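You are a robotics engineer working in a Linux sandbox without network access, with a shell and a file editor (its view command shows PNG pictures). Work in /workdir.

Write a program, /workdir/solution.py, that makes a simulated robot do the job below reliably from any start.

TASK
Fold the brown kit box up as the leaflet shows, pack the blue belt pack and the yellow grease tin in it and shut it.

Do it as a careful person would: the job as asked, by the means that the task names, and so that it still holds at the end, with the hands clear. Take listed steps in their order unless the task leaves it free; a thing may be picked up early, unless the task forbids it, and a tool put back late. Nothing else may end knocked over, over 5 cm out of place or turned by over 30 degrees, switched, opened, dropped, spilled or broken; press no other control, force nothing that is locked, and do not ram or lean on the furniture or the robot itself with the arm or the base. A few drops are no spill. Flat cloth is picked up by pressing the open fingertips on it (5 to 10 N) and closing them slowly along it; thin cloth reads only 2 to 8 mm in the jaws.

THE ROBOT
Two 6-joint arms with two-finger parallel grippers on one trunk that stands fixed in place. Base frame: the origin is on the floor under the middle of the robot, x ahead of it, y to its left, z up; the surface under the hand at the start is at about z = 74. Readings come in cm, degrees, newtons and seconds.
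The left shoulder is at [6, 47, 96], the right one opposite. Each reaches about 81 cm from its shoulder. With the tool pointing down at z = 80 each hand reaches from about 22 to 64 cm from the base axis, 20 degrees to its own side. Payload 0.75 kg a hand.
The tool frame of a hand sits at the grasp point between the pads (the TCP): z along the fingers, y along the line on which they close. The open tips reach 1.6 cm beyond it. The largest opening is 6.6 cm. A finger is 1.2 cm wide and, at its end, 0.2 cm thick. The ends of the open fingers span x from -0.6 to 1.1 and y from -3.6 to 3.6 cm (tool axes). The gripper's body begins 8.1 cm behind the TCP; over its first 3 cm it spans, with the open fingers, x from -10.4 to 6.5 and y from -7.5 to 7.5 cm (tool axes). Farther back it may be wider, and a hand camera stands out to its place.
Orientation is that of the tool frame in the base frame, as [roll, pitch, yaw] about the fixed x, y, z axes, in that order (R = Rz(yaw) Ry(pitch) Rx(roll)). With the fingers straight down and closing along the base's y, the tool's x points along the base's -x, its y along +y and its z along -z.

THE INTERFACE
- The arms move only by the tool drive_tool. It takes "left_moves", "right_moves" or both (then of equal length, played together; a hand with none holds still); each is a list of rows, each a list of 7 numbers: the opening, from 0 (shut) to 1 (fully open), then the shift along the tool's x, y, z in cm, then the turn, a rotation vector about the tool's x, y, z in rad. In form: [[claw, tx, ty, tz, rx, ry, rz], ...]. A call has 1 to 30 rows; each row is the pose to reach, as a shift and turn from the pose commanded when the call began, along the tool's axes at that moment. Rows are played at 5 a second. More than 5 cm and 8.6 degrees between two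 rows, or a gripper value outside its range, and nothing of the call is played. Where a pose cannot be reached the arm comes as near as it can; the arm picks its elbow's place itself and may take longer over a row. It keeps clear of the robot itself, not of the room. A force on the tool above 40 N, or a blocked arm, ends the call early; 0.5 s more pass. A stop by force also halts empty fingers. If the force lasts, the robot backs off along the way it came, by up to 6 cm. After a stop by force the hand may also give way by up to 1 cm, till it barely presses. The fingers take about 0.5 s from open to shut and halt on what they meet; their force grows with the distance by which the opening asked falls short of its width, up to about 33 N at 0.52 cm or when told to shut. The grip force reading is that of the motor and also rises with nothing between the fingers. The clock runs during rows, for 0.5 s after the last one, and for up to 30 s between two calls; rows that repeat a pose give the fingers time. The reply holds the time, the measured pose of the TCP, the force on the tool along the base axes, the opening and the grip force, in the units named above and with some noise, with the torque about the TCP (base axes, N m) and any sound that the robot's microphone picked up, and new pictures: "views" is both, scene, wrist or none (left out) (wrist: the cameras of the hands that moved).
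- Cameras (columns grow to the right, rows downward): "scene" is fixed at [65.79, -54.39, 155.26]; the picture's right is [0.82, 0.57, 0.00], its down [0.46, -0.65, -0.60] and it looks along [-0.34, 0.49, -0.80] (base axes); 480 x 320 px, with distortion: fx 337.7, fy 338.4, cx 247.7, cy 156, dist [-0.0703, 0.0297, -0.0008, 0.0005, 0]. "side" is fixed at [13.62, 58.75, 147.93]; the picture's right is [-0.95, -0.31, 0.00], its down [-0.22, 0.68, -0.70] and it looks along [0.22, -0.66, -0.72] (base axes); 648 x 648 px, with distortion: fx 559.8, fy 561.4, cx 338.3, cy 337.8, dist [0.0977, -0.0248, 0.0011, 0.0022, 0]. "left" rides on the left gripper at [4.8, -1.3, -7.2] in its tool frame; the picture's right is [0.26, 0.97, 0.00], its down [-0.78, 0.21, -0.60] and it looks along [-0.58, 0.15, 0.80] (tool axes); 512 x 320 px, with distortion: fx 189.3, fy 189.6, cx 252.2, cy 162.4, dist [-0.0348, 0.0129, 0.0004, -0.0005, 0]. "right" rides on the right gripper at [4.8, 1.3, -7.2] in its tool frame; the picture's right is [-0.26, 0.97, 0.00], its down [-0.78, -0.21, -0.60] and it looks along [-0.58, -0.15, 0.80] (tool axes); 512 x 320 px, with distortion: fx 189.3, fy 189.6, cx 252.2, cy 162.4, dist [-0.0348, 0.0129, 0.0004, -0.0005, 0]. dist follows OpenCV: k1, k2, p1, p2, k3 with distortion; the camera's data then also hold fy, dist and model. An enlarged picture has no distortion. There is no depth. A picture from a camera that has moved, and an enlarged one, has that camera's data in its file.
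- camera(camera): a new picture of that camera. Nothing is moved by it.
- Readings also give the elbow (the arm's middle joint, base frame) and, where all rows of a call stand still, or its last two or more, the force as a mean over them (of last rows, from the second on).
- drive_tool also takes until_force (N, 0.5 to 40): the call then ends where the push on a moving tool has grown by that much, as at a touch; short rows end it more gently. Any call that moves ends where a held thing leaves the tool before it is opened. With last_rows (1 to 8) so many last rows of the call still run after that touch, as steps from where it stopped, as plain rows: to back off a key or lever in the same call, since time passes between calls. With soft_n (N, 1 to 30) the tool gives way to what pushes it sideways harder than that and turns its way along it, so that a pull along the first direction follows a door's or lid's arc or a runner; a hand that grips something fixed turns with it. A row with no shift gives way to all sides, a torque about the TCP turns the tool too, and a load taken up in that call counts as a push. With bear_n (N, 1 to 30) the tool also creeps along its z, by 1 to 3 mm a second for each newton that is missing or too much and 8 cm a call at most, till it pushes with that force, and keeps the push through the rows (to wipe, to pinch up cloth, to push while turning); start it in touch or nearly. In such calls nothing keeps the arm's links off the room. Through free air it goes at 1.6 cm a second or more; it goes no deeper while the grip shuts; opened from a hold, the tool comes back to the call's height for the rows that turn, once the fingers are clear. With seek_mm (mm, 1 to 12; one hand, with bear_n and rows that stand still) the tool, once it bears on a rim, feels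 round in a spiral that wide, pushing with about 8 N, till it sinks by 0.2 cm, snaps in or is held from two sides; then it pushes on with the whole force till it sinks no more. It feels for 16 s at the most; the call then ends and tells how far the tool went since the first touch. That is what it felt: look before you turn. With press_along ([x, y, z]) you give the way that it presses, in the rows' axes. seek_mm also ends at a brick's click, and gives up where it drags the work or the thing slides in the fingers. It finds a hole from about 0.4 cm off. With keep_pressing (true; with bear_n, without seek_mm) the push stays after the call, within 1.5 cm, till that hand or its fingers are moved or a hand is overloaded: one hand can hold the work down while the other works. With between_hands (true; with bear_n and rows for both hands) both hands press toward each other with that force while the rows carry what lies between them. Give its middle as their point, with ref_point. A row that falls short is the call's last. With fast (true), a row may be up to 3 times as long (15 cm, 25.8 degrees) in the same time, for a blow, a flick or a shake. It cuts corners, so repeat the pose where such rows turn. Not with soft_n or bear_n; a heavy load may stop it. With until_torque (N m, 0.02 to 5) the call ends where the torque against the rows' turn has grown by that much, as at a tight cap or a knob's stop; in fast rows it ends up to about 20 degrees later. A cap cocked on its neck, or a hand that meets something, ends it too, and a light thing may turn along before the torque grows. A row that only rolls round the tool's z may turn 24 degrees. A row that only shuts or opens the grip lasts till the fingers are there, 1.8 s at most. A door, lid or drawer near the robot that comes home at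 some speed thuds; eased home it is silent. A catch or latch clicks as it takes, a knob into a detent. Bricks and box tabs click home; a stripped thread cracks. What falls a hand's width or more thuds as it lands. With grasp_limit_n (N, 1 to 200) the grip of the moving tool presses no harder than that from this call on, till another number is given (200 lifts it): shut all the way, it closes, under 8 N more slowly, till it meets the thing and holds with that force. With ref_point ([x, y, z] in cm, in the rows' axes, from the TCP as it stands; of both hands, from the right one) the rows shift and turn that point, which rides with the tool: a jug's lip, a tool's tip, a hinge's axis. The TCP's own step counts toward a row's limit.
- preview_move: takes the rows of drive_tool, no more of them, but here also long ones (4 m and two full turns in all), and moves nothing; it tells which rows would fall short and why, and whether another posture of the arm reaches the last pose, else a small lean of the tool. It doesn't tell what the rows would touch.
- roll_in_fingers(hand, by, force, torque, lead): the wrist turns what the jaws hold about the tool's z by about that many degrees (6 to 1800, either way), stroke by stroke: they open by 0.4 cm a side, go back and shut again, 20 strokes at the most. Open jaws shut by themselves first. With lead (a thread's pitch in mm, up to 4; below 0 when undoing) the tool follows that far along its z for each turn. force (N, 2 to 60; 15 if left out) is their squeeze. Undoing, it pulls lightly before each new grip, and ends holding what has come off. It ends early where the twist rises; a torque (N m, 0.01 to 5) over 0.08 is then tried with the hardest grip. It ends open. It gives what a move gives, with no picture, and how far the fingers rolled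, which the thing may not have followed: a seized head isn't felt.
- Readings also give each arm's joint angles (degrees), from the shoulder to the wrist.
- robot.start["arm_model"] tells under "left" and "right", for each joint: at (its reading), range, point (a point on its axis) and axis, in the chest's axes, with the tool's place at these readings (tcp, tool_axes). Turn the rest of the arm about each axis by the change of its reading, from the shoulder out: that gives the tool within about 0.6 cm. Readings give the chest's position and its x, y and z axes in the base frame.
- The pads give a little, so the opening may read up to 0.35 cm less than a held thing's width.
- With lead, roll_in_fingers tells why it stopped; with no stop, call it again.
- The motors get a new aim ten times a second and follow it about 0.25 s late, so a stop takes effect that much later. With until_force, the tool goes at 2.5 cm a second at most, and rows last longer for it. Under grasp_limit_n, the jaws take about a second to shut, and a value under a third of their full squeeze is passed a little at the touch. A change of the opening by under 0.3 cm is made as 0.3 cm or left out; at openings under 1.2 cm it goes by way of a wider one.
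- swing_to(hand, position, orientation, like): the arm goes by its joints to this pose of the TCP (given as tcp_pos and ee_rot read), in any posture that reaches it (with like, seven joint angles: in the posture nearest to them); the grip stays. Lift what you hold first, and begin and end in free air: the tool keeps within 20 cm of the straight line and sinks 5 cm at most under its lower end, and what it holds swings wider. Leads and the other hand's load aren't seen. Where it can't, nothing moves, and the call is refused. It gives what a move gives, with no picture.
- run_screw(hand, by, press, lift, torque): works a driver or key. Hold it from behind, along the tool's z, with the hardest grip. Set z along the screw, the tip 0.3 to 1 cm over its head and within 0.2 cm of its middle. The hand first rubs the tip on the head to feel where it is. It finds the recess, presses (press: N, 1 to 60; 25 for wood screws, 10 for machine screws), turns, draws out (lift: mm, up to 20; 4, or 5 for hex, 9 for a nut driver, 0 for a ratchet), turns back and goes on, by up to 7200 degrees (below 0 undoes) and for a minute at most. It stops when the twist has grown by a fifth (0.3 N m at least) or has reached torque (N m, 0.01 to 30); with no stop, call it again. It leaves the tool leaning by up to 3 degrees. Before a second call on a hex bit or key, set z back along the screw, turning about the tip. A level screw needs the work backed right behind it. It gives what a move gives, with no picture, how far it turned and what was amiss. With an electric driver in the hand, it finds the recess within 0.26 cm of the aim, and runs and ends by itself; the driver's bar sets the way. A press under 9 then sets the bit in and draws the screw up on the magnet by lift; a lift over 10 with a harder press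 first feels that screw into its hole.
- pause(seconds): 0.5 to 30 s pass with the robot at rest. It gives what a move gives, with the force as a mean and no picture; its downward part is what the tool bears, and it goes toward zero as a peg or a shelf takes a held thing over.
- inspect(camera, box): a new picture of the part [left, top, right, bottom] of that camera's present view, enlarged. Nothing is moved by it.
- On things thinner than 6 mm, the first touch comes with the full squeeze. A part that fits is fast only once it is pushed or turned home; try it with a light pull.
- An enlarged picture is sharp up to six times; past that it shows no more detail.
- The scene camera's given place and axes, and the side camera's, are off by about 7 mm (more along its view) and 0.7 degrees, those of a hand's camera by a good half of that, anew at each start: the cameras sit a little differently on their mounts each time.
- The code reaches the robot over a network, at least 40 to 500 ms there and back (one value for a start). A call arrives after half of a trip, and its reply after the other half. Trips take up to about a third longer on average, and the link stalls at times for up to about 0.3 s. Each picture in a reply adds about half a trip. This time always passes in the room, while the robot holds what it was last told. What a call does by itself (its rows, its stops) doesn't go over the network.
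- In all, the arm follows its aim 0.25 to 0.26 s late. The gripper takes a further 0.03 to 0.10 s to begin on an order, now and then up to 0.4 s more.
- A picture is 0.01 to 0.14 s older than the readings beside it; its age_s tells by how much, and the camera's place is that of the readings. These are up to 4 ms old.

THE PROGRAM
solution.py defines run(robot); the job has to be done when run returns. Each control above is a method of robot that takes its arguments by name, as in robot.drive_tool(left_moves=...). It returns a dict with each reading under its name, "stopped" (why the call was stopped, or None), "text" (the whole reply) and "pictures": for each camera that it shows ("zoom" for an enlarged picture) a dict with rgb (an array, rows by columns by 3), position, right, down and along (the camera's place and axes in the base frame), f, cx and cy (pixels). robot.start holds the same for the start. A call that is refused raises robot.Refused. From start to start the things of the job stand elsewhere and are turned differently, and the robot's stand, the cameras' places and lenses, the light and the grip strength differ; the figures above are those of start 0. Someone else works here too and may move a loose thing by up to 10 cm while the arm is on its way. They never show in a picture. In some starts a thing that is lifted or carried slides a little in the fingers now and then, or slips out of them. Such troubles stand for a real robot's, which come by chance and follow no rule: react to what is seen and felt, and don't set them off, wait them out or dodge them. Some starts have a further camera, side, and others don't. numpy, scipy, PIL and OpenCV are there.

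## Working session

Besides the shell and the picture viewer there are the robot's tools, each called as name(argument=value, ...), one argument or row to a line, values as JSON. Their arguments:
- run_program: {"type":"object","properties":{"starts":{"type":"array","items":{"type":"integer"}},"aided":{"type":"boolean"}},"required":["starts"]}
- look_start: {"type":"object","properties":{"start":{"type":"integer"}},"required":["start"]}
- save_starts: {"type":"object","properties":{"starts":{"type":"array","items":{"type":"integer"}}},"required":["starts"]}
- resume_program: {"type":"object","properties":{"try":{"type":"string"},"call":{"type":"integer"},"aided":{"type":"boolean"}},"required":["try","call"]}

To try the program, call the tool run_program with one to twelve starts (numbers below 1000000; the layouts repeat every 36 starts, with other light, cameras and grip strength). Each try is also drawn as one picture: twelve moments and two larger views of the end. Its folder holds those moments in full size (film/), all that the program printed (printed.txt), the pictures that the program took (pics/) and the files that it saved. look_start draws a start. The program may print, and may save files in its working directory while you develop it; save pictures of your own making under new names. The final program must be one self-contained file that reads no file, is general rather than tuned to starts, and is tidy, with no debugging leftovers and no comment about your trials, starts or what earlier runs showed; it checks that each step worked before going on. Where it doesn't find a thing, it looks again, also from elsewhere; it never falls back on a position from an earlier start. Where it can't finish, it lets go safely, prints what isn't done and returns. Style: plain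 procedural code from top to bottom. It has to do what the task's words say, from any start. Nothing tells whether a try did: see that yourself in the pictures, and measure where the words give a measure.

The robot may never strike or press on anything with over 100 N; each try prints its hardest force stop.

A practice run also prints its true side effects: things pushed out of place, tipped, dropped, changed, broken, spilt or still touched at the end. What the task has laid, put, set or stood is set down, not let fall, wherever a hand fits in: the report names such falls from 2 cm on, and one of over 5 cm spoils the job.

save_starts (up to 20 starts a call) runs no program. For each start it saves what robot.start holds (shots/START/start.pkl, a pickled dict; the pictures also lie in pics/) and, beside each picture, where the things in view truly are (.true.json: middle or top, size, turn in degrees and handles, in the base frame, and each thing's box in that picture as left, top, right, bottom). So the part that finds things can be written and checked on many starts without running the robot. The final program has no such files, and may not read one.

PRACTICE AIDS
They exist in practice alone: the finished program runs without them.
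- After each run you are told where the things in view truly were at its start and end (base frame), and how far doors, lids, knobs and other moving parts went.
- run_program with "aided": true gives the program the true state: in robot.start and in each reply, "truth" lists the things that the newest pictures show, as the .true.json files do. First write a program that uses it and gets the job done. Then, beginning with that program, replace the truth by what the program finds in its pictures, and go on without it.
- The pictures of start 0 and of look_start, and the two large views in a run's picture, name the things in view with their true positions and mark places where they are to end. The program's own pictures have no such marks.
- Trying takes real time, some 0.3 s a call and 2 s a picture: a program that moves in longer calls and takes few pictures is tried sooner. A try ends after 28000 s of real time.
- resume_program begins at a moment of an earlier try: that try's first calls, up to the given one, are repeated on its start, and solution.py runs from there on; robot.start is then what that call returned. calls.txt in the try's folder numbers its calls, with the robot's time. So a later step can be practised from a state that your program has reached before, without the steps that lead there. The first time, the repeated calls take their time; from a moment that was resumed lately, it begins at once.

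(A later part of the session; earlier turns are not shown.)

run_program(
  starts=[72,38,49,94],
  aided=true,
)

```text
start 72: the program ran to its end; ended at 1304 s after 532 calls; force stops 0; side effects: none; picture: runs/106_start72/film.png
truly, at the start (base frame, cm): brown kit box middle [44.4, 8.2, 74.1], turned 176.0 degrees; blue belt pack middle [38.4, -34.8, 75.0], turned -54.0 degrees; brown kit box inside top [44.4, 8.1, 74.3], turned 176.0 degrees; yellow grease tin middle [24.2, -13.7, 75.0], turned -62.0 degrees; brown kit box right side middle [32.6, 9.1, 74.1], turned to -0.0 degrees (shut 90.0, open 0.0); brown kit box right back ear middle [31.9, -1.2, 74.1], turned to 0.0 degrees (shut 90.0, open 0.0); brown kit box right front ear middle [33.4, 19.3, 74.1], turned to -0.0 degrees (shut 90.0, open 0.0); brown kit box back wall middle [43.7, -2.1, 74.1], turned to -0.0 degrees (shut 90.0, open 0.0); brown kit box front wall middle [45.1, 18.5, 74.1], turned to -0.0 degrees (shut 90.0, open 0.0); brown kit box wall top middle [45.3, 21.5, 74.1], turned to -0.0 degrees (shut 90.0, open 0.0); brown kit box lid flap middle [42.3, -21.2, 74.1], turned to 0.0 degrees (shut 90.0, open 0.0); brown kit box right lid wing middle [32.3, -11.4, 74.1], turned to 0.0 degrees (shut 90.0, open 0.0); brown kit box inner wall middle [45.6, 24.4, 74.1], turned to -0.0 degrees (shut 90.0, open 0.0); brown kit box lid middle [43.0, -11.8, 74.1], turned to 0.0 degrees (shut 90.0, open 0.0); brown kit box left side middle [56.2, 7.4, 74.1], turned to -0.0 degrees (shut 90.0, open 0.0); brown kit box left back ear middle [55.5, -2.8, 74.1], turned to 0.0 degrees (shut 90.0, open 0.0)
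truly, at the end (base frame, cm): brown kit box middle [37.4, -0.8, 74.1], turned -167.0 degrees; blue belt pack middle [33.9, -2.2, 75.3], turned 103.0 degrees; brown kit box inside top [37.5, -0.9, 74.3], turned -167.0 degrees; yellow grease tin middle [40.8, -0.7, 75.3], turned 121.0 degrees; brown kit box right lid wing middle [30.5, -10.0, 85.2], turned to 87.4 degrees (shut 90.0, open 0.0); brown kit box lid middle [39.5, -10.0, 85.3], turned to 50.6 degrees (shut 90.0, open 0.0); brown kit box lid flap middle [39.2, -8.4, 94.5], turned to -7.0 degrees (shut 90.0, open 0.0); brown kit box right back ear middle [33.0, -9.4, 76.8], turned to 88.7 degrees (shut 90.0, open 0.0); brown kit box back wall middle [39.5, -9.9, 76.2], turned to 51.3 degrees (shut 90.0, open 0.0); brown kit box left lid wing middle [47.6, -6.1, 85.2], turned to 88.2 degrees (shut 90.0, open 0.0); brown kit box right side middle [28.5, -2.8, 76.8], turned to 89.6 degrees (shut 90.0, open 0.0); brown kit box left back ear middle [45.1, -6.5, 76.8], turned to 89.3 degrees (shut 90.0, open 0.0); brown kit box right front ear middle [29.7, 5.0, 76.8], turned to 89.6 degrees (shut 90.0, open 0.0); brown kit box wall top middle [35.8, 6.4, 79.5], turned to 87.7 degrees (shut 90.0, open 0.0); brown kit box left side middle [46.3, 1.3, 76.8], turned to 90.1 degrees (shut 90.0, open 0.0); brown kit box inner wall middle [35.9, 6.0, 76.9], turned to 91.6 degrees (shut 90.0, open 0.0)
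truly, parts that move: brown kit box right side turns from 90 (shut) to 0 (open) degrees: -0 at the start, -0 to 160.7 on the way, 89.6 at the end; brown kit box right back ear turns from 90 (shut) to 0 (open) degrees: 0 at the start, -76.7 to 172 on the way, 88.7 at the end; brown kit box right front ear turns from 90 (shut) to 0 (open) degrees: -0 at the start, -76.8 to 172 on the way, 89.6 at the end; brown kit box back wall turns from 90 (shut) to 0 (open) degrees: -0 at the start, -0.5 to 90.5 on the way, 51.3 at the end; brown kit box front wall turns from 90 (shut) to 0 (open) degrees: -0 at the start, -0.2 to 90.5 on the way, 89.5 at the end; brown kit box wall top turns from 90 (shut) to 0 (open) degrees: -0 at the start, -0.1 to 108.4 on the way, 87.7 at the end; brown kit box lid flap turns from 90 (shut) to 0 (open) degrees: 0 at the start, -61.4 to 134.2 on the way, -7 at the end; brown kit box right lid wing turns from 90 (shut) to 0 (open) degrees: 0 at the start, 0 to 168.9 on the way, 87.4 at the end
Trying again, since the left arm was held up on its way

start 38: the program ran to its end; ended at 1125 s after 457 calls; force stops 0; side effects: none; picture: runs/106_start38/film.png
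truly, at the start (base frame, cm): brown kit box middle [26.0, 0.8, 74.1], turned 20.0 degrees; blue belt pack middle [38.1, -39.3, 75.0], turned -76.0 degrees; brown kit box inside top [25.9, 1.0, 74.3], turned 20.0 degrees; yellow grease tin middle [33.4, -27.2, 75.0], turned 11.0 degrees; brown kit box right side middle [37.1, 4.7, 74.1], turned to -0.0 degrees (shut 90.0, open 0.0); brown kit box right front ear middle [40.5, -4.9, 74.1], turned to -0.0 degrees (shut 90.0, open 0.0); brown kit box front wall middle [29.4, -8.9, 74.1], turned to -0.0 degrees (shut 90.0, open 0.0); brown kit box right back ear middle [33.7, 14.4, 74.1], turned to 0.0 degrees (shut 90.0, open 0.0); brown kit box wall top middle [30.4, -11.8, 74.1], turned to -0.0 degrees (shut 90.0, open 0.0); brown kit box back wall middle [22.5, 10.5, 74.1], turned to -0.0 degrees (shut 90.0, open 0.0); brown kit box inner wall middle [31.4, -14.5, 74.1], turned to -0.0 degrees (shut 90.0, open 0.0); brown kit box left side middle [14.8, -3.2, 74.1], turned to -0.0 degrees (shut 90.0, open 0.0); brown kit box left front ear middle [18.3, -12.8, 74.1], turned to -0.0 degrees (shut 90.0, open 0.0); brown kit box right lid wing middle [29.2, 23.7, 74.1], turned to 0.0 degrees (shut 90.0, open 0.0); leaflet middle [64.7, -1.2, 87.3], turned -78.0 degrees; brown kit box lid middle [19.2, 19.8, 74.1], turned to -0.0 degrees (shut 90.0, open 0.0)
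truly, at the end (base frame, cm): brown kit box middle [32.5, 9.7, 74.1], turned -19.0 degrees; blue belt pack middle [28.9, 10.8, 75.3], turned 70.0 degrees; brown kit box inside top [32.5, 9.9, 74.3], turned -19.0 degrees; yellow grease tin middle [35.8, 8.5, 75.3], turned -7.0 degrees; brown kit box left back ear middle [28.9, 18.7, 76.8], turned to 89.5 degrees (shut 90.0, open 0.0); brown kit box back wall middle [35.0, 17.1, 76.8], turned to 87.6 degrees (shut 90.0, open 0.0); brown kit box left lid wing middle [24.3, 12.9, 77.3], turned to 88.0 degrees (shut 90.0, open 0.0); brown kit box lid middle [32.7, 10.4, 79.4], turned to 93.0 degrees (shut 90.0, open 0.0); brown kit box left side middle [23.8, 12.7, 76.8], turned to 89.4 degrees (shut 90.0, open 0.0); brown kit box right back ear middle [40.7, 14.6, 76.8], turned to 89.5 degrees (shut 90.0, open 0.0); brown kit box right lid wing middle [40.9, 7.2, 77.3], turned to 88.6 degrees (shut 90.0, open 0.0); brown kit box wall top middle [30.1, 2.8, 79.5], turned to 89.7 degrees (shut 90.0, open 0.0); brown kit box right side middle [41.1, 6.7, 76.8], turned to 89.6 degrees (shut 90.0, open 0.0); brown kit box left front ear middle [24.2, 4.8, 76.8], turned to 89.6 degrees (shut 90.0, open 0.0); brown kit box lid flap middle [30.3, 3.5, 77.1], turned to 86.7 degrees (shut 90.0, open 0.0); brown kit box inner wall middle [30.2, 3.1, 76.8], turned to 89.5 degrees (shut 90.0, open 0.0)
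truly, parts that move: brown kit box right side turns from 90 (shut) to 0 (open) degrees: -0 at the start, -0 to 160.8 on the way, 89.6 at the end; brown kit box right front ear turns from 90 (shut) to 0 (open) degrees: -0 at the start, -77.4 to 172 on the way, 89.6 at the end; brown kit box front wall turns from 90 (shut) to 0 (open) degrees: -0 at the start, -0.1 to 90.4 on the way, 89.5 at the end; brown kit box right back ear turns from 90 (shut) to 0 (open) degrees: 0 at the start, -77.4 to 172 on the way, 89.5 at the end; brown kit box wall top turns from 90 (shut) to 0 (open) degrees: -0 at the start, -0.2 to 97.1 on the way, 89.7 at the end; brown kit box back wall turns from 90 (shut) to 0 (open) degrees: -0 at the start, -0.6 to 90.5 on the way, 87.6 at the end; brown kit box inner wall turns from 90 (shut) to 0 (open) degrees: -0 at the start, -0 to 108.1 on the way, 89.5 at the end; brown kit box left side turns from 90 (shut) to 0 (open) degrees: -0 at the start, -0 to 160.8 on the way, 89.4 at the end
Trying again, since a hand was out of reach, approached as far as the arm can: row 1 (row 1: the arm would meet the robot's body; short by 0.7 cm and 1.0 degrees)
The box is folded, packed and shut.

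start 49: the program ran to its end; ended at 1572 s after 596 calls; force stops 0; side effects: none; picture: runs/106_start49/film.png
truly, at the start (base frame, cm): brown kit box middle [34.2, 7.4, 74.1], turned 34.0 degrees; blue belt pack middle [26.3, -26.7, 75.0], turned -145.0 degrees; brown kit box inside top [34.1, 7.6, 74.3], turned 34.0 degrees; yellow grease tin middle [45.3, -15.8, 75.0], turned -74.0 degrees; brown kit box left front ear middle [30.2, -7.7, 74.1], turned to -0.0 degrees (shut 90.0, open 0.0); brown kit box inner wall middle [43.3, -6.0, 74.1], turned to -0.0 degrees (shut 90.0, open 0.0); brown kit box back wall middle [28.4, 16.0, 74.1], turned to -0.0 degrees (shut 90.0, open 0.0); brown kit box wall top middle [41.7, -3.6, 74.1], turned to -0.0 degrees (shut 90.0, open 0.0); brown kit box left back ear middle [18.7, 9.3, 74.1], turned to 0.0 degrees (shut 90.0, open 0.0); brown kit box left side middle [24.4, 0.8, 74.1], turned to 0.0 degrees (shut 90.0, open 0.0); brown kit box front wall middle [40.0, -1.1, 74.1], turned to -0.0 degrees (shut 90.0, open 0.0); brown kit box lid middle [22.9, 24.1, 74.1], turned to -0.0 degrees (shut 90.0, open 0.0); brown kit box right back ear middle [38.2, 22.5, 74.1], turned to 0.0 degrees (shut 90.0, open 0.0); brown kit box right side middle [44.0, 14.1, 74.1], turned to -0.0 degrees (shut 90.0, open 0.0); brown kit box left lid wing middle [13.8, 18.3, 74.1], turned to 0.0 degrees (shut 90.0, open 0.0); brown kit box right lid wing middle [31.6, 30.4, 74.1], turned to 0.0 degrees (shut 90.0, open 0.0)
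truly, at the end (base frame, cm): brown kit box middle [32.0, -2.0, 74.1], turned -19.0 degrees; blue belt pack middle [29.0, -0.5, 75.3], turned -108.0 degrees; brown kit box inside top [32.0, -1.9, 74.3], turned -19.0 degrees; yellow grease tin middle [35.4, -1.8, 75.3], turned -90.0 degrees; brown kit box lid flap middle [41.0, 23.8, 80.5], turned to 54.0 degrees (shut 90.0, open 0.0); brown kit box left lid wing middle [30.1, 19.3, 78.3], turned to 87.3 degrees (shut 90.0, open 0.0); brown kit box lid middle [38.5, 16.7, 76.3], turned to 17.0 degrees (shut 90.0, open 0.0); brown kit box wall top middle [29.5, -9.0, 79.5], turned to 88.8 degrees (shut 90.0, open 0.0); brown kit box right front ear middle [35.4, -11.0, 76.8], turned to 89.6 degrees (shut 90.0, open 0.0); brown kit box right lid wing middle [46.7, 13.5, 78.3], turned to 88.0 degrees (shut 90.0, open 0.0); brown kit box front wall middle [29.4, -9.3, 76.8], turned to 89.5 degrees (shut 90.0, open 0.0); brown kit box inner wall middle [29.7, -8.6, 76.9], turned to 90.5 degrees (shut 90.0, open 0.0); brown kit box left back ear middle [28.5, 6.9, 76.8], turned to 90.5 degrees (shut 90.0, open 0.0); brown kit box left front ear middle [23.7, -6.9, 76.8], turned to 89.6 degrees (shut 90.0, open 0.0); brown kit box back wall middle [35.4, 7.7, 74.2], turned to 0.3 degrees (shut 90.0, open 0.0); brown kit box right side middle [40.6, -5.1, 76.8], turned to 89.8 degrees (shut 90.0, open 0.0)
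truly, parts that move: brown kit box left front ear turns from 90 (shut) to 0 (open) degrees: -0 at the start, -59.7 to 172 on the way, 89.6 at the end; brown kit box inner wall turns from 90 (shut) to 0 (open) degrees: -0 at the start, -0 to 128 on the way, 90.5 at the end; brown kit box back wall turns from 90 (shut) to 0 (open) degrees: -0 at the start, -1 to 90.5 on the way, 0.3 at the end; brown kit box wall top turns from 90 (shut) to 0 (open) degrees: -0 at the start, -0 to 90.4 on the way, 88.8 at the end; brown kit box left back ear turns from 90 (shut) to 0 (open) degrees: 0 at the start, -66.8 to 172 on the way, 90.5 at the end; brown kit box left side turns from 90 (shut) to 0 (open) degrees: 0 at the start, 0 to 157.4 on the way, 89.8 at the end; brown kit box front wall turns from 90 (shut) to 0 (open) degrees: -0 at the start, -0.1 to 90.6 on the way, 89.5 at the end; brown kit box lid turns from 90 (shut) to 0 (open) degrees: -0 at the start, -0.2 to 96.3 on the way, 17 at the end
The box is folded, packed and shut.

start 94: the program ran to its end; ended at 1378 s after 552 calls; force stops 0; side effects: none; picture: runs/106_start94/film.png
truly, at the start (base frame, cm): brown kit box middle [32.1, 0.4, 74.1], turned -10.0 degrees; blue belt pack middle [28.0, -29.4, 75.0], turned 70.0 degrees; brown kit box inside top [32.2, 0.6, 74.3], turned -10.0 degrees; yellow grease tin middle [52.3, -18.4, 75.0], turned 13.0 degrees; brown kit box back wall middle [34.0, 10.6, 74.1], turned to -0.0 degrees (shut 90.0, open 0.0); brown kit box right back ear middle [45.6, 8.4, 74.1], turned to 0.0 degrees (shut 90.0, open 0.0); brown kit box right side middle [43.8, -1.7, 74.1], turned to 0.0 degrees (shut 90.0, open 0.0); brown kit box left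 back ear middle [22.3, 12.6, 74.1], turned to 0.0 degrees (shut 90.0, open 0.0); brown kit box lid middle [35.7, 20.2, 74.1], turned to 0.0 degrees (shut 90.0, open 0.0); brown kit box left side middle [20.5, 2.5, 74.1], turned to 0.0 degrees (shut 90.0, open 0.0); brown kit box front wall middle [30.3, -9.8, 74.1], turned to -0.0 degrees (shut 90.0, open 0.0); brown kit box right lid wing middle [46.3, 18.6, 74.1], turned to 0.0 degrees (shut 90.0, open 0.0); brown kit box left lid wing middle [25.2, 22.4, 74.1], turned to 0.0 degrees (shut 90.0, open 0.0); brown kit box wall top middle [29.8, -12.7, 74.1], turned to -0.0 degrees (shut 90.0, open 0.0); brown kit box right front ear middle [41.9, -11.8, 74.1], turned to -0.0 degrees (shut 90.0, open 0.0); brown kit box left front ear middle [18.7, -7.6, 74.1], turned to -0.0 degrees (shut 90.0, open 0.0)
truly, at the end (base frame, cm): brown kit box middle [33.0, -1.2, 74.1], turned -13.0 degrees; blue belt pack middle [29.3, -0.3, 75.3], turned 78.0 degrees; brown kit box inside top [33.0, -1.0, 74.3], turned -13.0 degrees; yellow grease tin middle [36.4, -1.4, 75.3], turned -6.0 degrees; brown kit box left lid wing middle [26.1, 8.1, 85.2], turned to 88.9 degrees (shut 90.0, open 0.0); brown kit box lid middle [35.1, 8.1, 85.3], turned to 50.2 degrees (shut 90.0, open 0.0); brown kit box lid flap middle [34.6, 6.1, 94.4], turned to 5.5 degrees (shut 90.0, open 0.0); brown kit box left back ear middle [28.5, 7.3, 76.8], turned to 89.6 degrees (shut 90.0, open 0.0); brown kit box back wall middle [35.0, 7.9, 76.2], turned to 51.1 degrees (shut 90.0, open 0.0); brown kit box right lid wing middle [43.2, 4.2, 85.2], turned to 88.6 degrees (shut 90.0, open 0.0); brown kit box right back ear middle [40.7, 4.5, 76.8], turned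 to 90.3 degrees (shut 90.0, open 0.0); brown kit box left side middle [24.0, 0.8, 76.8], turned to 89.2 degrees (shut 90.0, open 0.0); brown kit box right side middle [41.9, -3.2, 76.8], turned to 89.7 degrees (shut 90.0, open 0.0); brown kit box left front ear middle [25.2, -7.0, 76.8], turned to 89.6 degrees (shut 90.0, open 0.0); brown kit box wall top middle [31.3, -8.4, 79.5], turned to 82.8 degrees (shut 90.0, open 0.0); brown kit box inner wall middle [31.4, -8.0, 76.9], turned to 96.4 degrees (shut 90.0, open 0.0)
truly, parts that move: brown kit box back wall turns from 90 (shut) to 0 (open) degrees: -0 at the start, -1 to 90.5 on the way, 51.1 at the end; brown kit box right back ear turns from 90 (shut) to 0 (open) degrees: 0 at the start, -74.6 to 172 on the way, 90.3 at the end; brown kit box right side turns from 90 (shut) to 0 (open) degrees: 0 at the start, 0 to 160.1 on the way, 89.7 at the end; brown kit box left back ear turns from 90 (shut) to 0 (open) degrees: 0 at the start, -78.9 to 172 on the way, 89.6 at the end; brown kit box lid turns from 90 (shut) to 0 (open) degrees: 0 at the start, -0.4 to 91 on the way, 50.2 at the end; brown kit box left side turns from 90 (shut) to 0 (open) degrees: 0 at the start, 0 to 161.7 on the way, 89.2 at the end; brown kit box front wall turns from 90 (shut) to 0 (open) degrees: -0 at the start, -0 to 90.5 on the way, 89.5 at the end; brown kit box right lid wing turns from 90 (shut) to 0 (open) degrees: 0 at the start, 0 to 171.9 on the way, 88.6 at the end
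Trying again, since a hand was out of reach, approached as far as the arm can: row 2 (row 2: the arm would meet the robot's body; short by 1.0 cm and 1.0 degrees)
```

```bash
cd /workdir && for s in 72 49 94 38; do echo == $s; grep -n -E "FAILED|PRINT|HOLD|lid|lift|END" runs/106_start$s/log.txt | cut -c1-250; done; cat v/sim3.txt | cut -c1-60
```

```text
== 72
29:  626 FAILED top FW=35/18 WT=47/35 IW=2/35 (36,-1,170) e(0.3,0.3,0.8)
31:  636 PRINT Trying again, since the left arm was held up on its way
38:  772 FAILED front LS=90/88 RB=91/94 FW=90/89 WT=70/44 IW=108/45 (39,3,179) e(0.2,0.9,1.4)
64: 1106 PLAN lid r 0.9 (0,28.7) (-0,-0.3) 0 hold (0,-6.9) (0.2,0.7)
65: 1154   lift LS=90 RS=90 LF=90 RF=90 LB=90 RB=90 FW=90 WT=87 IW=92 LW=88 RW=87 FL=62 | LS=90 RS=90 LF=90 RF=90 LB=90 RB=95 FW=90 WT=90 IW=90 BW=18 LID=6 LW=82 RW=88 FL=61
66: 1223 FAILED lid BW=50/81 LID=49/52 LW=88/82 RW=87/84 FL=9/61 (38,-4,193) e(0.9,-1.8,0.3)
67: 1223 PLAN lid r 0.9 (0,19) (-0,-0.7) 0 hold (0,-6.9) (0.2,0.7)
68: 1303 FAILED lid BW=51/90 LID=51/78 FL=-7/61 (38,-3,194) e(0.6,-1.8,1.3)
69: 1303 END LS=90 RS=90 LF=90 RF=90 LB=89 RB=89 FW=90 WT=88 IW=92 BW=51 LID=51 LW=88 RW=87 FL=-7 [([33.9, -2.2, 75.3], 103.0, 0), ([40.8, -0.7, 75.3], 121.0, 0)]
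== 49
51:  904 PLAN lid l 2.2 (0,28.7) (-0.2,-0.3) 0 hold (0,-6.9) (-0.4,0.7)
52:  950   lift LS=90 RS=89 LF=90 RF=90 LB=90 RB=91 FW=89 WT=89 IW=91 LW=88 RW=90 FL=58 | LS=90 RS=90 LF=90 RF=90 LB=92 RB=91 FW=90 WT=90 IW=90 BW=23 LID=-2 LW=100 RW=87 FL=65
53: 1026 FAILED lid RB=88/91 BW=52/53 LID=52/49 LW=88/100 FL=13/60 (31,-4,-18) e(-0.7,0.0,0.3)
54: 1026 PLAN lid l 0.8 (0,19) (-0,-0.7) 0 hold (0,-6.9) (-0.4,0.7)
55: 1096 FAILED lid BW=52/47 LID=53/58 (32,-4,-18) e(-0.7,0.1,-0.4)
56: 1096 PLAN lid l 1.3 (0,19) (-0,-0.7) 0 hold (0,-6.9) (-0.4,0.7)
57: 1167   read_box failed 61 right lid share 0.62 133 [ 90.    54.    90.   305.63]
58: 1171   read_box failed 62 left lid share 0.37 56 [90.   84.   60.    4.74]
59: 1183   read_box failed 63 right lid share 0.57 111 [ 90.    60.    90.   561.39]
60: 1187   read_box failed 64 left lid share 0.29 61 [90.   78.   60.   31.86]
61: 1192 DONE lid BW=2/-1 LID=23/22 LW=88/86 RW=89/83 FL=52/60 (28,-15,-17) e(-0.7,-0.3,1.1)
68: 1294 PLAN lid l 1.4 (0,28.7) (-0.2,-0.3) 0 hold (0,-6.9) (-0.2,0.7)
69: 1339   lift LS=90 RS=90 LF=90 RF=90 LB=89 RB=88 FW=89 WT=88 IW=92 BW=4 LID=21 LW=88 RW=89 FL=53 | LS=90 RS=90 LF=90 RF=90 LB=92 RB=96 FW=90 WT=90 IW=90 BW=14 LID=11 LW=82 RW=91 FL=55
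70: 1402 FAILED lid RB=91/96 BW=15/90 LID=45/79 LW=87/80 RW=88/91 FL=52/55 (37,10,-16) e(0.7,5.1,-1.0)
71: 1402 PLAN lid l 1.9 (0,19) (-0.4,-0.7) 0 hold (0,-6.9) (-0.4,0.7)
73: 1472   read_box failed 77 left lid share 0.42 87 [66.   66.   30.   60.34]
74: 1477   read_box failed 78 left lid share 0.15 25 [36.   18.   60.   28.53]
75: 1485   read_box failed 79 left lid share 0.47 100 [66.   66.   30.   61.15]
76: 1490   read_box failed 80 left lid share 0.18 29 [42.   24.   60.   25.99]
77: 1496   read_box failed 81 right lid share 0.42 65 [90.   90.   90.   -8.11]
78: 1508   read_box failed 82 left lid share 0.41 87 [ 66.    66.    30.   102.51]
79: 1513   read_box failed 83 left lid share 0.16 26 [36.   42.   60.   19.34]
80: 1519   read_box failed 84 right lid share 0.44 59 [90.  90.  60.  -2.9]
81: 1568 DONE lid BW=0/82 LID=17/93 FL=54/90 (36,15,71) e(4.1,17.4,89.6)
82: 1568 PRINT The box is folded, packed and shut.
83: 1572 END LS=90 RS=90 LF=90 RF=90 LB=90 RB=91 FW=90 WT=89 IW=90 LID=17 LW=87 RW=88 FL=54 [([29.0, -0.5, 75.3], -108.0, 0), ([35.4, -1.8, 75.3], -90.0, 0)]
== 94
28:  697 FAILED front RS=91/84 FW=90/85 WT=70/44 IW=109/45 (36,-3,383) e(-0.1,0.3,-0.2)
39:  890 PRINT Trying again, since a hand was out of reach, approached as far as the arm can: row 2 (row 2: the arm would meet the robot's body; short by 1.0 cm and 1.0 degrees)
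49: 1042 FAILED w- LW=43/43 (43,-14,364) e(0.3,0.2,-0.3)
63: 1182 PLAN lid l 3.2 (0,28.7) (-0.2,-0.3) 0 hold (0,-6.9) (-0.4,0.7)
64: 1228   lift LS=89 RS=90 LF=90 RF=90 LB=92 RB=90 FW=90 WT=82 IW=97 LW=90 RW=89 FL=63 | LS=90 RS=90 LF=90 RF=90 LB=90 RB=95 FW=90 WT=90 IW=90 BW=22 LW=89 RW=84 FL=62
65: 1301 FAILED lid LB=89/90 RB=89/95 BW=48/82 LID=48/74 RW=89/84 FL=6/62 (35,7,346) e(1.0,2.8,0.1)
66: 1301 PLAN lid l 0.8 (0,19) (-0,-0.7) 0 hold (0,-6.9) (-0.4,0.7)
67: 1377 FAILED lid BW=51/52 LID=50/50 LW=89/88 (33,-1,347) e(0.2,0.1,-0.4)
68: 1377 END LS=89 RS=90 LF=90 RF=90 LB=90 RB=90 FW=90 WT=83 IW=96 BW=51 LID=50 LW=89 RW=89 FL=6 [([29.3, -0.3, 75.3], 78.0, 0), ([36.4, -1.4, 75.3], -6.0, 0)]
== 38
31:  678 PRINT Trying again, since a hand was out of reach, approached as far as the arm can: row 1 (row 1: the arm would meet the robot's body; short by 0.7 cm and 1.0 degrees)
53:  938 PLAN lid l 1.1 (0,28.7) (-0.2,-0.3) 0 hold (0,-6.9) (-0.4,0.7)
54:  981   lift LS=89 RS=90 LF=90 RF=90 LB=91 RB=90 FW=89 WT=88 IW=92 LW=88 RW=90 FL=67 | LS=90 RS=90 LF=90 RF=90 LB=89 RB=91 FW=90 WT=90 IW=90 BW=21 LID=1 LW=100 RW=88 FL=66
55: 1054 FAILED lid LB=88/89 BW=52/52 LID=50/50 LW=88/100 FL=58/60 (33,9,-20) e(0.3,-0.5,-1.2)
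56: 1054 PLAN lid l 0.8 (0,19) (-0,-0.7) 0 hold (0,-6.9) (-0.4,0.7)
57: 1123 DONE lid WT=90/90 IW=90/90 BW=88/88 LID=93/90 FL=87/90 (33,9,-20) e(0.3,-0.4,-0.8)
58: 1123 PRINT The box is folded, packed and shut.
59: 1125 END LS=89 RS=90 LF=90 RF=90 LB=90 RB=90 FW=90 WT=90 IW=90 BW=88 LID=93 LW=88 RW=89 FL=87 [([28.9, 10.8, 75.3], 70.0, 0), ([35.8, 8.5, 75.3], -7.0, 0)]
 0 ok   max3.6  72s (44,8,176) D(39,8,196) s-L:1.3 T(41,3,18
 1 ok   max2.0  60s (40,12,7) s-R:1.9 T(36,10,11) s+L:1.4 e+
 2 ok   max2.4  54s (26,1,20) D(32,4,21) s+L:1.3 T(38,-2,24)
 3 ok   max2.3  28s (39,2,22) s+L:1.4 s-R:2.1 e--R:0.1 e++L:
 4 ok   max2.1  63s (36,4,-33) s+R:2.1 T(41,1,-4) s-L:1.5 e-
 5 ok   max2.3  40s (32,-2,-26) s+R:2.0 T(42,7,-8) s-R:1.9 e
 6 ok   max2.9  50s (39,19,6) s+L:1.8 T(43,7,-5) s-R:1.7 e--
 7 ok   max2.3  51s (36,14,-154) s-L:1.3 T(40,7,-157) s+R:2.
 8 ok   max2.3  24s (42,5,9) s-R:1.6 s+L:2.3 e--R:0.8 e-+L:0
 9 ok   max2.7  71s (36,12,47) s+L:1.3 T(39,4,20) s-R:2.0 e-
10 ok   max2.9  74s (39,17,-6) s+L:2.2 T(43,13,-11) s-R:2.1 
11 ok   max2.4  62s (28,11,14) s+L:1.6 ASIDE(56,-24,90)bR:1.
12 ok   max2.3  44s (34,7,-30) s+R:2.1 T(41,6,-7) s-R:1.8 e-
13 ok   max2.8  50s (34,7,34) s+L:1.2 T(38,7,22) s-R:2.3 e--
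14 ok   max2.2  68s (38,10,-19) s-L:2.2 T(37,5,-23) s+R:1.9 
15 ok   max2.1  67s (43,5,-3) D(41,2,37) s+L:1.1 s-R:2.1 e--
16 ok   max2.1  58s (45,4,-4) s-L:2.0 T(37,-5,-17) s+R:1.4 e
17 ok   max2.8  41s (33,4,17) s+L:1.4 T(38,10,19) s-R:2.8 e-
18 ok   max3.4  71s (34,13,31) s+L:2.3 T(39,5,33) s-R:2.1 e-
19 ok   max2.8  49s (38,5,-9) D(37,5,8) s+L:1.4 T(41,7,-7) s
20 ok   max2.0  65s (41,4,-29) s-L:1.3 s+R:2.0 e-+L:0.7 e--R
21 ok   max2.2  45s (44,-1,17) s-R:1.5 T(40,1,29) s+L:1.7 e+
22 ok   max3.3  82s (32,0,-10) s+R:2.0 T(36,5,14) T(36,1,20)
23 ok   max2.2  44s (36,3,11) s+L:1.7 T(42,-3,-3) s-L:1.5 e-
```

```bash
cd /workdir && cat tx.sh; ./tx.sh 106_start72 1154 1225 "BW LID FL WT LW RW"; echo; ./tx.sh 106_start49 950 1030 "BW LID FL WT LW RW"
```

```text
#!/bin/bash
# tx.sh run t0 t1 [keys]: per-call angles and forces
python3 - "$@" <<'P'
import sys,re
run,a,b=sys.argv[1],float(sys.argv[2]),float(sys.argv[3]); keys=(sys.argv[4] if len(sys.argv)>4 else 'BW LID FL LW RW').split()
for l in open(f'/workdir/runs/{run}/texts.txt'):
    t=float(l.split()[0])
    if a<=t<=b and 'swing_to' not in l:
        n=re.search(r"'left': (\d+), 'right': (\d+)",l).groups(); F=re.findall(r'\], \[([^\]]*)\]\)',l)
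        st=re.findall(r'stopped in row \d+ \(\w+ hand\)|heard: [a-z, ]+|out of reach',l)
        print('%.0f'%t,'/'.join(n),*[w for w in l.split() if w.split('=')[0] in keys and '=' in w],'|',*['(%s)'%','.join('%.0f'%float(x) for x in f.split(',')) for f in F],*st)
P
1157 0/9 WT=87 LW=88 RW=87 FL=62 | (-1,1,14) (2,-0,2)
1163 0/30 WT=87 BW=67 LID=8 LW=88 RW=87 FL=62 | (-2,1,16) (-0,-1,-4)
1167 0/17 WT=87 BW=90 LID=13 LW=88 RW=87 FL=62 | (-0,0,15) (2,-2,3)
1169 0/8 WT=88 BW=90 LID=46 LW=88 RW=87 FL=62 | (-1,1,14) (-3,-7,4)
1174 23/0 WT=88 BW=90 LID=42 LW=88 RW=87 FL=62 | (-1,-0,-4) (-3,-4,2)
1176 0/6 WT=88 BW=90 LID=51 LW=88 RW=87 FL=62 | (-2,-0,-3) (-1,-1,-2)
1181 19/0 WT=88 BW=90 LID=50 LW=88 RW=87 FL=114 | (-5,7,1) (-2,-4,1)
1182 6/6 WT=88 BW=90 LID=53 LW=88 RW=88 FL=118 | (1,1,1) (-3,-3,2)
1184 0/2 WT=88 BW=90 LID=54 LW=88 RW=88 FL=118 | (-0,2,2) (-1,-2,1)
1184 0/2 WT=88 BW=90 LID=54 LW=88 RW=88 FL=118 | (0,2,0) (0,-3,4)
1185 0/2 WT=88 BW=90 LID=54 LW=88 RW=88 FL=118 | (-0,2,1) (2,-2,4)
1187 6/6 WT=88 BW=90 LID=57 LW=88 RW=88 FL=118 | (-0,1,3) (-5,-6,6)
1188 0/2 WT=88 BW=90 LID=58 LW=88 RW=88 FL=118 | (1,1,1) (-3,-6,7)
1189 0/2 WT=88 BW=90 LID=58 LW=88 RW=88 FL=118 | (1,0,-0) (-1,-5,10)
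1190 0/2 WT=88 BW=90 LID=59 LW=88 RW=88 FL=118 | (0,1,-1) (-3,-6,12)
1192 6/6 WT=88 BW=90 LID=62 LW=88 RW=88 FL=114 | (1,0,1) (-6,-7,9)
1193 0/2 WT=88 BW=90 LID=62 LW=88 RW=88 FL=114 | (1,1,-0) (-5,-6,12)
1194 0/2 WT=88 BW=90 LID=62 LW=88 RW=88 FL=114 | (0,1,-3) (-3,-8,14)
1195 0/2 WT=88 BW=90 LID=62 LW=88 RW=88 FL=114 | (2,1,-2) (-1,-5,15)
1197 6/6 WT=88 BW=90 LID=63 LW=88 RW=88 FL=104 | (6,-4,-8) (-6,-9,12)
1198 0/2 WT=88 BW=90 LID=63 LW=88 RW=88 FL=104 | (6,-3,-9) (-4,-7,13)
1199 0/2 WT=88 BW=90 LID=63 LW=88 RW=88 FL=104 | (4,-2,-9) (-2,-8,17)
1200 0/2 WT=88 BW=90 LID=64 LW=88 RW=88 FL=104 | (4,-2,-10) (-2,-7,20)
1203 13/0 WT=88 BW=86 LID=80 LW=88 RW=88 | (5,-4,-4) (2,-0,7)
1206 0/13 WT=88 BW=88 LID=91 LW=88 RW=88 FL=-4 | (4,-3,-4) (-5,-6,3)
1212 0/28 WT=88 BW=86 LID=80 LW=88 RW=88 FL=7 | (4,-3,-2) (1,0,-1)
1217 18/0 WT=88 BW=48 LID=48 LW=88 RW=87 FL=9 | (4,-3,1) (-0,1,-1)
1219 0/7 WT=88 BW=48 LID=48 LW=88 RW=87 FL=9 | (3,-2,1) (4,2,2)
1223 0/10 WT=88 BW=50 LID=49 LW=88 RW=87 FL=9 | (3,-2,1) (-4,-4,0)

950 7/0 WT=89 LW=88 RW=90 FL=58 | (6,-3,-1) (0,2,10)
953 8/0 WT=89 LW=88 RW=90 FL=58 | (-6,1,2) (0,1,10)
960 30/0 WT=89 BW=66 LID=8 LW=88 RW=90 FL=60 | (-6,6,1) (-0,-0,12)
964 17/0 WT=89 BW=90 LID=12 LW=88 RW=90 FL=60 | (2,1,3) (-1,1,12)
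966 8/0 WT=89 BW=90 LID=46 LW=88 RW=90 FL=60 | (-4,8,3) (0,-1,12)
972 0/23 WT=88 BW=90 LID=42 LW=88 RW=90 FL=60 | (-3,5,2) (-1,-0,-4)
974 6/0 WT=88 BW=90 LID=53 LW=88 RW=90 FL=60 | (-1,1,-0) (-0,0,-4)
978 0/19 WT=88 BW=90 LID=56 LW=88 RW=90 FL=128 | (0,2,-0) (-4,-6,2)
980 6/6 WT=88 BW=90 LID=56 LW=88 RW=90 FL=125 | (-5,8,7) (0,-1,1)
981 2/0 WT=88 BW=90 LID=56 LW=88 RW=90 FL=125 | (-2,5,9) (1,-2,1)
982 2/0 WT=88 BW=90 LID=57 LW=88 RW=90 FL=125 | (-2,7,11) (1,-1,-1)
983 2/0 WT=88 BW=90 LID=57 LW=88 RW=90 FL=125 | (-1,6,11) (2,-1,-2)
985 6/6 WT=88 BW=90 LID=61 LW=88 RW=90 FL=124 | (-4,8,8) (1,-1,0)
986 2/0 WT=88 BW=90 LID=61 LW=88 RW=90 FL=124 | (-4,7,10) (1,1,-1)
987 2/0 WT=88 BW=90 LID=62 LW=88 RW=90 FL=124 | (-0,5,11) (1,-1,-1)
988 2/0 WT=88 BW=90 LID=62 LW=88 RW=90 FL=124 | (-2,8,14) (2,-0,-1)
990 6/6 WT=88 BW=90 LID=64 LW=88 RW=90 FL=121 | (-5,8,8) (1,0,0)
991 2/0 WT=88 BW=90 LID=64 LW=88 RW=90 FL=121 | (-4,7,10) (0,0,-1)
992 2/0 WT=88 BW=90 LID=64 LW=88 RW=90 FL=121 | (-3,8,12) (2,0,-1)
994 2/0 WT=88 BW=90 LID=65 LW=88 RW=90 FL=121 | (-1,6,14) (2,1,-2)
996 6/6 WT=88 BW=90 LID=65 LW=88 RW=90 FL=111 | (-5,9,12) (4,2,-9)
996 2/0 WT=88 BW=90 LID=65 LW=88 RW=90 FL=111 | (-4,8,13) (4,2,-9)
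998 2/0 WT=88 BW=90 LID=65 LW=88 RW=90 FL=111 | (-3,8,15) (5,1,-9)
999 2/0 WT=88 BW=90 LID=65 LW=88 RW=90 FL=111 | (0,6,18) (4,1,-10)
1002 0/13 WT=88 BW=87 LID=78 LW=88 RW=90 | (3,-1,8) (4,3,-5)
1005 13/0 WT=88 BW=90 LID=88 LW=88 RW=89 FL=9 | (-6,8,7) (2,1,-4)
1006 2/0 WT=88 BW=90 LID=88 LW=88 RW=89 FL=9 | (-5,8,10) (3,2,-3)
1008 2/0 WT=88 BW=90 LID=88 LW=88 RW=89 FL=5 | (-6,7,12) (3,2,-3)
1014 29/0 WT=88 BW=52 LID=52 LW=88 RW=89 FL=13 | (7,-6,0) (2,1,-4)
1018 0/18 WT=88 BW=52 LID=52 LW=88 RW=89 FL=13 | (5,-4,-0) (-1,1,-3)
1021 8/0 WT=88 BW=52 LID=52 LW=88 RW=89 FL=13 | (4,-2,2) (-1,-0,-3)
1026 0/14 WT=88 BW=52 LID=52 LW=88 RW=89 FL=13 | (4,-1,1) (-2,-4,1)
```

```bash
cd /workdir && ./tx.sh 106_start94 1228 1302 "BW LID FL WT LW RW"; echo; ./tx.sh 106_start38 981 1125 "BW LID FL WT LW RW"; grep -n "def push_home" -A16 src/i_fold.py; cat dev/y97.py
```

```text
1231 10/0 WT=82 LW=90 RW=89 FL=63 | (-7,-1,2) (-0,1,14)
1238 30/0 WT=82 BW=66 LID=8 LW=90 RW=89 FL=63 | (-4,3,-1) (-0,-1,14)
1242 17/0 WT=82 BW=90 LID=12 LW=90 RW=89 FL=63 | (2,2,3) (-1,0,14)
1244 8/0 WT=83 BW=90 LID=46 LW=90 RW=89 FL=63 | (-4,7,4) (-1,-1,14)
1250 0/23 WT=83 BW=90 LID=43 LW=90 RW=89 FL=63 | (-4,4,2) (1,1,-5)
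1252 6/0 WT=83 BW=90 LID=51 LW=90 RW=89 FL=63 | (-2,3,-0) (0,1,-4)
1256 0/19 WT=83 BW=90 LID=48 LW=90 RW=89 FL=110 | (-1,4,1) (-5,-7,1)
1258 6/6 WT=83 BW=90 LID=50 LW=90 RW=89 FL=114 | (-2,5,3) (1,-0,2)
1259 2/0 WT=83 BW=90 LID=51 LW=90 RW=89 FL=115 | (-4,5,5) (1,-1,1)
1260 2/0 WT=83 BW=90 LID=51 LW=90 RW=89 FL=115 | (-2,5,6) (2,-1,1)
1261 2/0 WT=83 BW=90 LID=51 LW=90 RW=89 FL=116 | (-2,6,6) (1,-1,1)
1263 6/6 WT=83 BW=90 LID=55 LW=90 RW=89 FL=117 | (-2,4,5) (0,-1,1)
1264 2/0 WT=83 BW=90 LID=55 LW=90 RW=89 FL=117 | (-6,5,4) (1,-0,1)
1265 2/0 WT=83 BW=90 LID=55 LW=90 RW=89 FL=117 | (1,3,7) (1,-0,2)
1266 2/0 WT=83 BW=90 LID=55 LW=90 RW=89 FL=117 | (1,4,8) (1,-1,0)
1268 6/6 WT=83 BW=90 LID=58 LW=90 RW=89 FL=114 | (-5,6,10) (1,-1,-0)
1269 2/0 WT=83 BW=90 LID=60 LW=90 RW=89 FL=116 | (-4,6,12) (0,-1,-1)
1270 2/0 WT=83 BW=90 LID=61 LW=90 RW=89 FL=119 | (-0,4,12) (0,-1,-0)
1271 2/0 WT=83 BW=90 LID=62 LW=90 RW=89 FL=119 | (-2,5,15) (0,-1,-2)
1273 6/6 WT=83 BW=90 LID=63 LW=90 RW=89 FL=110 | (-4,6,11) (5,3,-8)
1274 2/0 WT=83 BW=90 LID=63 LW=90 RW=89 FL=110 | (-4,8,14) (5,3,-8)
1276 2/0 WT=83 BW=90 LID=63 LW=90 RW=89 FL=110 | (-2,5,15) (4,3,-9)
1277 2/0 WT=83 BW=90 LID=63 LW=90 RW=89 FL=110 | (-0,5,18) (4,3,-9)
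1280 0/13 WT=83 BW=88 LID=75 LW=90 RW=89 FL=8 | (3,-1,7) (4,5,-6)
1283 13/0 WT=83 BW=88 LID=86 LW=90 RW=89 FL=-32 | (-4,6,7) (4,4,-5)
1284 2/0 WT=83 BW=88 LID=91 LW=90 RW=89 FL=-11 | (2,-2,6) (2,3,-5)
1290 28/0 WT=83 BW=87 LID=81 LW=89 RW=89 FL=3 | (7,-5,-1) (3,2,-3)
1295 0/18 WT=83 BW=48 LID=48 LW=89 RW=89 FL=6 | (4,-3,-0) (4,3,1)
1297 6/0 WT=83 BW=48 LID=48 LW=89 RW=89 FL=6 | (3,-1,2) (4,3,1)
1301 9/0 WT=83 BW=48 LID=48 LW=89 RW=89 FL=6 | (-3,3,-0) (3,2,0)

981 7/0 WT=88 LW=88 RW=90 FL=67 | (5,-1,-1) (-0,2,11)
984 8/0 WT=88 LW=88 RW=90 FL=67 | (-4,-2,3) (0,1,10)
991 30/0 WT=88 BW=65 LID=8 LW=88 RW=90 FL=67 | (-0,2,-4) (-0,0,12)
995 17/0 WT=88 BW=90 LID=12 LW=88 RW=90 FL=67 | (1,1,3) (-0,0,11)
997 8/0 WT=88 BW=90 LID=46 LW=88 RW=89 FL=67 | (-3,5,4) (-0,-0,12)
1002 0/23 WT=88 BW=90 LID=42 LW=88 RW=89 FL=67 | (-3,4,3) (4,6,-2)
1004 6/0 WT=88 BW=90 LID=51 LW=88 RW=89 FL=67 | (1,1,-1) (4,5,-2)
1008 0/19 WT=88 BW=90 LID=51 LW=88 RW=89 FL=124 | (-0,2,-1) (-4,-8,3)
1010 6/6 WT=88 BW=90 LID=55 LW=88 RW=89 FL=128 | (-2,3,1) (0,-1,2)
1011 2/0 WT=88 BW=90 LID=55 LW=88 RW=89 FL=129 | (2,2,2) (1,-1,1)
1012 2/0 WT=88 BW=90 LID=55 LW=88 RW=89 FL=129 | (2,3,3) (1,-1,2)
1013 2/0 WT=88 BW=90 LID=56 LW=88 RW=89 FL=129 | (4,3,5) (0,-2,1)
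1015 6/6 WT=88 BW=90 LID=59 LW=88 RW=89 FL=130 | (-0,3,2) (1,-0,2)
1016 2/0 WT=88 BW=90 LID=60 LW=88 RW=89 FL=130 | (-1,3,0) (1,-1,2)
1017 2/0 WT=88 BW=90 LID=60 LW=88 RW=89 FL=130 | (0,3,3) (1,-0,2)
1018 2/0 WT=88 BW=90 LID=60 LW=88 RW=89 FL=130 | (-0,3,5) (-0,-1,2)
1020 6/6 WT=88 BW=90 LID=62 LW=88 RW=89 FL=126 | (-2,2,2) (0,0,2)
1021 2/0 WT=88 BW=90 LID=63 LW=88 RW=89 FL=126 | (-0,3,4) (0,0,0)
1022 2/0 WT=88 BW=90 LID=63 LW=88 RW=89 FL=126 | (-2,4,4) (0,0,1)
1023 2/0 WT=88 BW=90 LID=63 LW=88 RW=89 FL=126 | (2,1,7) (0,0,0)
1025 6/6 WT=88 BW=90 LID=64 LW=88 RW=89 FL=117 | (-3,5,6) (5,6,-7)
1026 2/0 WT=88 BW=90 LID=64 LW=88 RW=89 FL=117 | (-4,6,6) (5,5,-7)
1027 2/0 WT=88 BW=90 LID=64 LW=88 RW=89 FL=117 | (-0,4,9) (4,5,-6)
1028 2/0 WT=88 BW=90 LID=64 LW=88 RW=89 FL=117 | (-2,6,11) (4,5,-6)
1031 0/13 WT=88 BW=90 LID=70 LW=88 RW=89 FL=58 | (-1,2,4) (2,5,-4)
1034 13/0 WT=88 BW=90 LID=85 LW=88 RW=89 FL=45 | (-5,6,10) (3,3,-4)
1036 2/0 WT=88 BW=90 LID=85 LW=88 RW=89 FL=42 | (-4,5,12) (3,4,-4)
1036 2/0 WT=88 BW=90 LID=86 LW=88 RW=89 FL=38 | (-2,3,14) (2,3,-2)
1038 2/0 WT=88 BW=90 LID=86 LW=88 RW=89 FL=34 | (-3,5,17) (3,3,-4)
1044 30/0 WT=88 BW=52 LID=50 LW=88 RW=89 FL=58 | (1,-1,-3) (2,2,-2)
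1049 0/19 WT=88 BW=52 LID=50 LW=88 RW=89 FL=58 | (1,-1,-2) (4,4,1)
1050 5/0 WT=88 BW=52 LID=50 LW=88 RW=89 FL=58 | (5,-0,1) (4,3,1)
1054 8/0 WT=88 BW=52 LID=50 LW=88 RW=89 FL=58 | (2,-1,1) (4,2,2)
1057 5/0 WT=88 BW=52 LID=50 LW=88 RW=89 FL=58 | (0,2,-3) (4,2,2)
1061 0/19 WT=88 BW=52 LID=50 LW=88 RW=89 FL=58 | (1,0,-2) (-4,-4,3)
1063 0/4 WT=88 BW=52 LID=50 LW=88 RW=89 FL=58 | (0,1,-3) (-3,-5,4)
1064 0/5 WT=88 BW=52 LID=50 LW=88 RW=89 FL=58 | (1,1,-2) (-2,-4,14)
1067 11/0 WT=88 BW=52 LID=50 LW=88 RW=89 FL=58 | (-4,0,-0) (-2,-2,14)
1069 5/0 WT=88 BW=52 LID=50 LW=88 RW=89 FL=58 | (-5,0,2) (-1,-3,13)
1072 13/0 WT=88 BW=90 LID=49 LW=88 RW=89 FL=58 | (6,-0,-4) (-1,-3,12)
1074 7/0 WT=90 BW=83 LID=58 LW=88 RW=89 FL=58 | (0,2,-4) (-1,-1,11)
1080 0/23 WT=90 BW=81 LID=58 LW=88 RW=89 FL=58 | (1,0,-3) (3,5,-3)
1082 6/0 WT=90 BW=84 LID=66 LW=88 RW=89 FL=58 | (-2,0,-2) (3,4,-3)
1086 0/21 WT=90 BW=84 LID=66 LW=88 RW=89 FL=123 | (0,1,-2) (-6,-8,3)
1088 6/6 WT=90 BW=84 LID=68 LW=88 RW=89 FL=124 | (1,3,-1) (1,-0,2)
1089 2/0 WT=90 BW=84 LID=68 LW=88 RW=89 FL=124 | (2,2,-0) (0,0,2)
1090 2/0 WT=90 BW=85 LID=68 LW=88 RW=89 FL=124 | (2,3,1) (1,-0,1)
1091 2/0 WT=90 BW=85 LID=69 LW=88 RW=89 FL=125 | (2,2,2) (-0,-1,1)
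1093 6/6 WT=90 BW=85 LID=72 LW=88 RW=89 FL=126 | (0,3,-2) (0,0,3)
1095 6/6 WT=90 BW=86 LID=75 LW=88 RW=89 FL=120 | (0,1,-2) (-0,0,2)
1096 2/0 WT=90 BW=86 LID=75 LW=88 RW=89 FL=119 | (1,0,0) (0,-0,2)
1097 2/0 WT=90 BW=86 LID=76 LW=88 RW=89 FL=119 | (2,1,1) (-1,-0,2)
1098 2/0 WT=90 BW=86 LID=76 LW=88 RW=89 FL=119 | (3,0,2) (1,-1,1)
1100 6/6 WT=90 BW=86 LID=80 LW=88 RW=89 FL=106 | (-2,3,0) (4,4,-3)
1103 0/13 WT=90 BW=86 LID=79 LW=88 RW=89 FL=93 | (-2,3,0) (3,6,-4)
1106 13/0 WT=90 BW=88 LID=93 LW=88 RW=89 FL=87 | (-3,5,4) (3,4,-4)
1113 28/0 WT=90 BW=88 LID=93 LW=88 RW=89 FL=87 | (-0,-1,-4) (2,2,-3)
1117 0/19 WT=90 BW=88 LID=93 LW=88 RW=89 FL=87 | (0,-1,-4) (4,3,1)
1119 5/0 WT=90 BW=88 LID=93 LW=88 RW=89 FL=87 | (5,-2,0) (3,2,0)
1123 8/0 WT=90 BW=88 LID=93 LW=88 RW=89 FL=87 | (2,-0,3) (3,2,1)
1125 5/0 WT=90 BW=88 LID=93 LW=88 RW=89 FL=87 | (-1,-1,-3) (3,2,1)
104:def push_home(hand, s, most, near=0.3):
105-    """Push harder the way that a stop pushes, up to some force, till the finger has got near that stop."""
106-    arm, along = now.arm[hand], unit(s.push)
107-    while (s.tip - tip_at(hand, s.side)) @ along > near and length(arm.push) < most:
108-        play({hand: [step(arm.q, arm.grip, arm.push + 3 * way(*along))]}, rest=1)
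109-
110-
111-def raise_panel(plan):
112-    """Lift a panel, crease it, and see how it stands."""
113-    hand, name = plan.hand, plan.job.name
114-    _, force, resting = FOLDS[kind(name)]
115-    if prise(plan, 56):
116-        follow(hand, plan.stops[5:-2], 0.7)
117-        push_home(hand, plan.stops[-3], force)
118-        follow(hand, plan.stops[-2:], rest=0)
119-        now.angles.update({name: resting, **ears_of(name, -38)})
120-    look_at_box(name)
ERR=vec(0,0,0)
_on_flap=on_flap
def on_flap(*a,**k):
    s=_on_flap(*a,**k); s.tip=s.tip+ERR; return s
def tr(k): return TR[[n for n,s in SH.items() if s==k][0]]['now']
LASTP=[None]
def report(tag,guide):
    upd(); b=tbox(); ang={**now.angles,'back':tr('BW'),'lid':tr('LID'),'flap':tr('FL')}
    A,t=placements(ang)['flap']; R0,t0=box_axes((*b[0],np.radians(b[1])))
    p=(world(*tip_at(guide))-t0)@R0; loc=A.T@(p-t)-vec(0,27.25,0)
    log('   ',tag,'th %.0f'%(tr('BW')+tr('LID')-90),some('BW FL'),'tip',v1(p[1:]),'d %.1f off %.1f'%(loc[1],-loc[2]),boxerr(),'F %.0f'%length(now.arm[guide].push))
G=[None]
def _pl(r,paths,*a,**k):
    if G[0]: report('+'.join(h[0] for h in paths),G[0])
hook('play',after=_pl)
hook('tuck_flap',before=lambda h,*a:G.__setitem__(0,OTHER[h]),after=lambda r,*a:(G.__setitem__(0,None),log('tuck',r)))
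def exp():
    upd(now.robot.camera(camera='scene'))
    work_on(['lid'])
```

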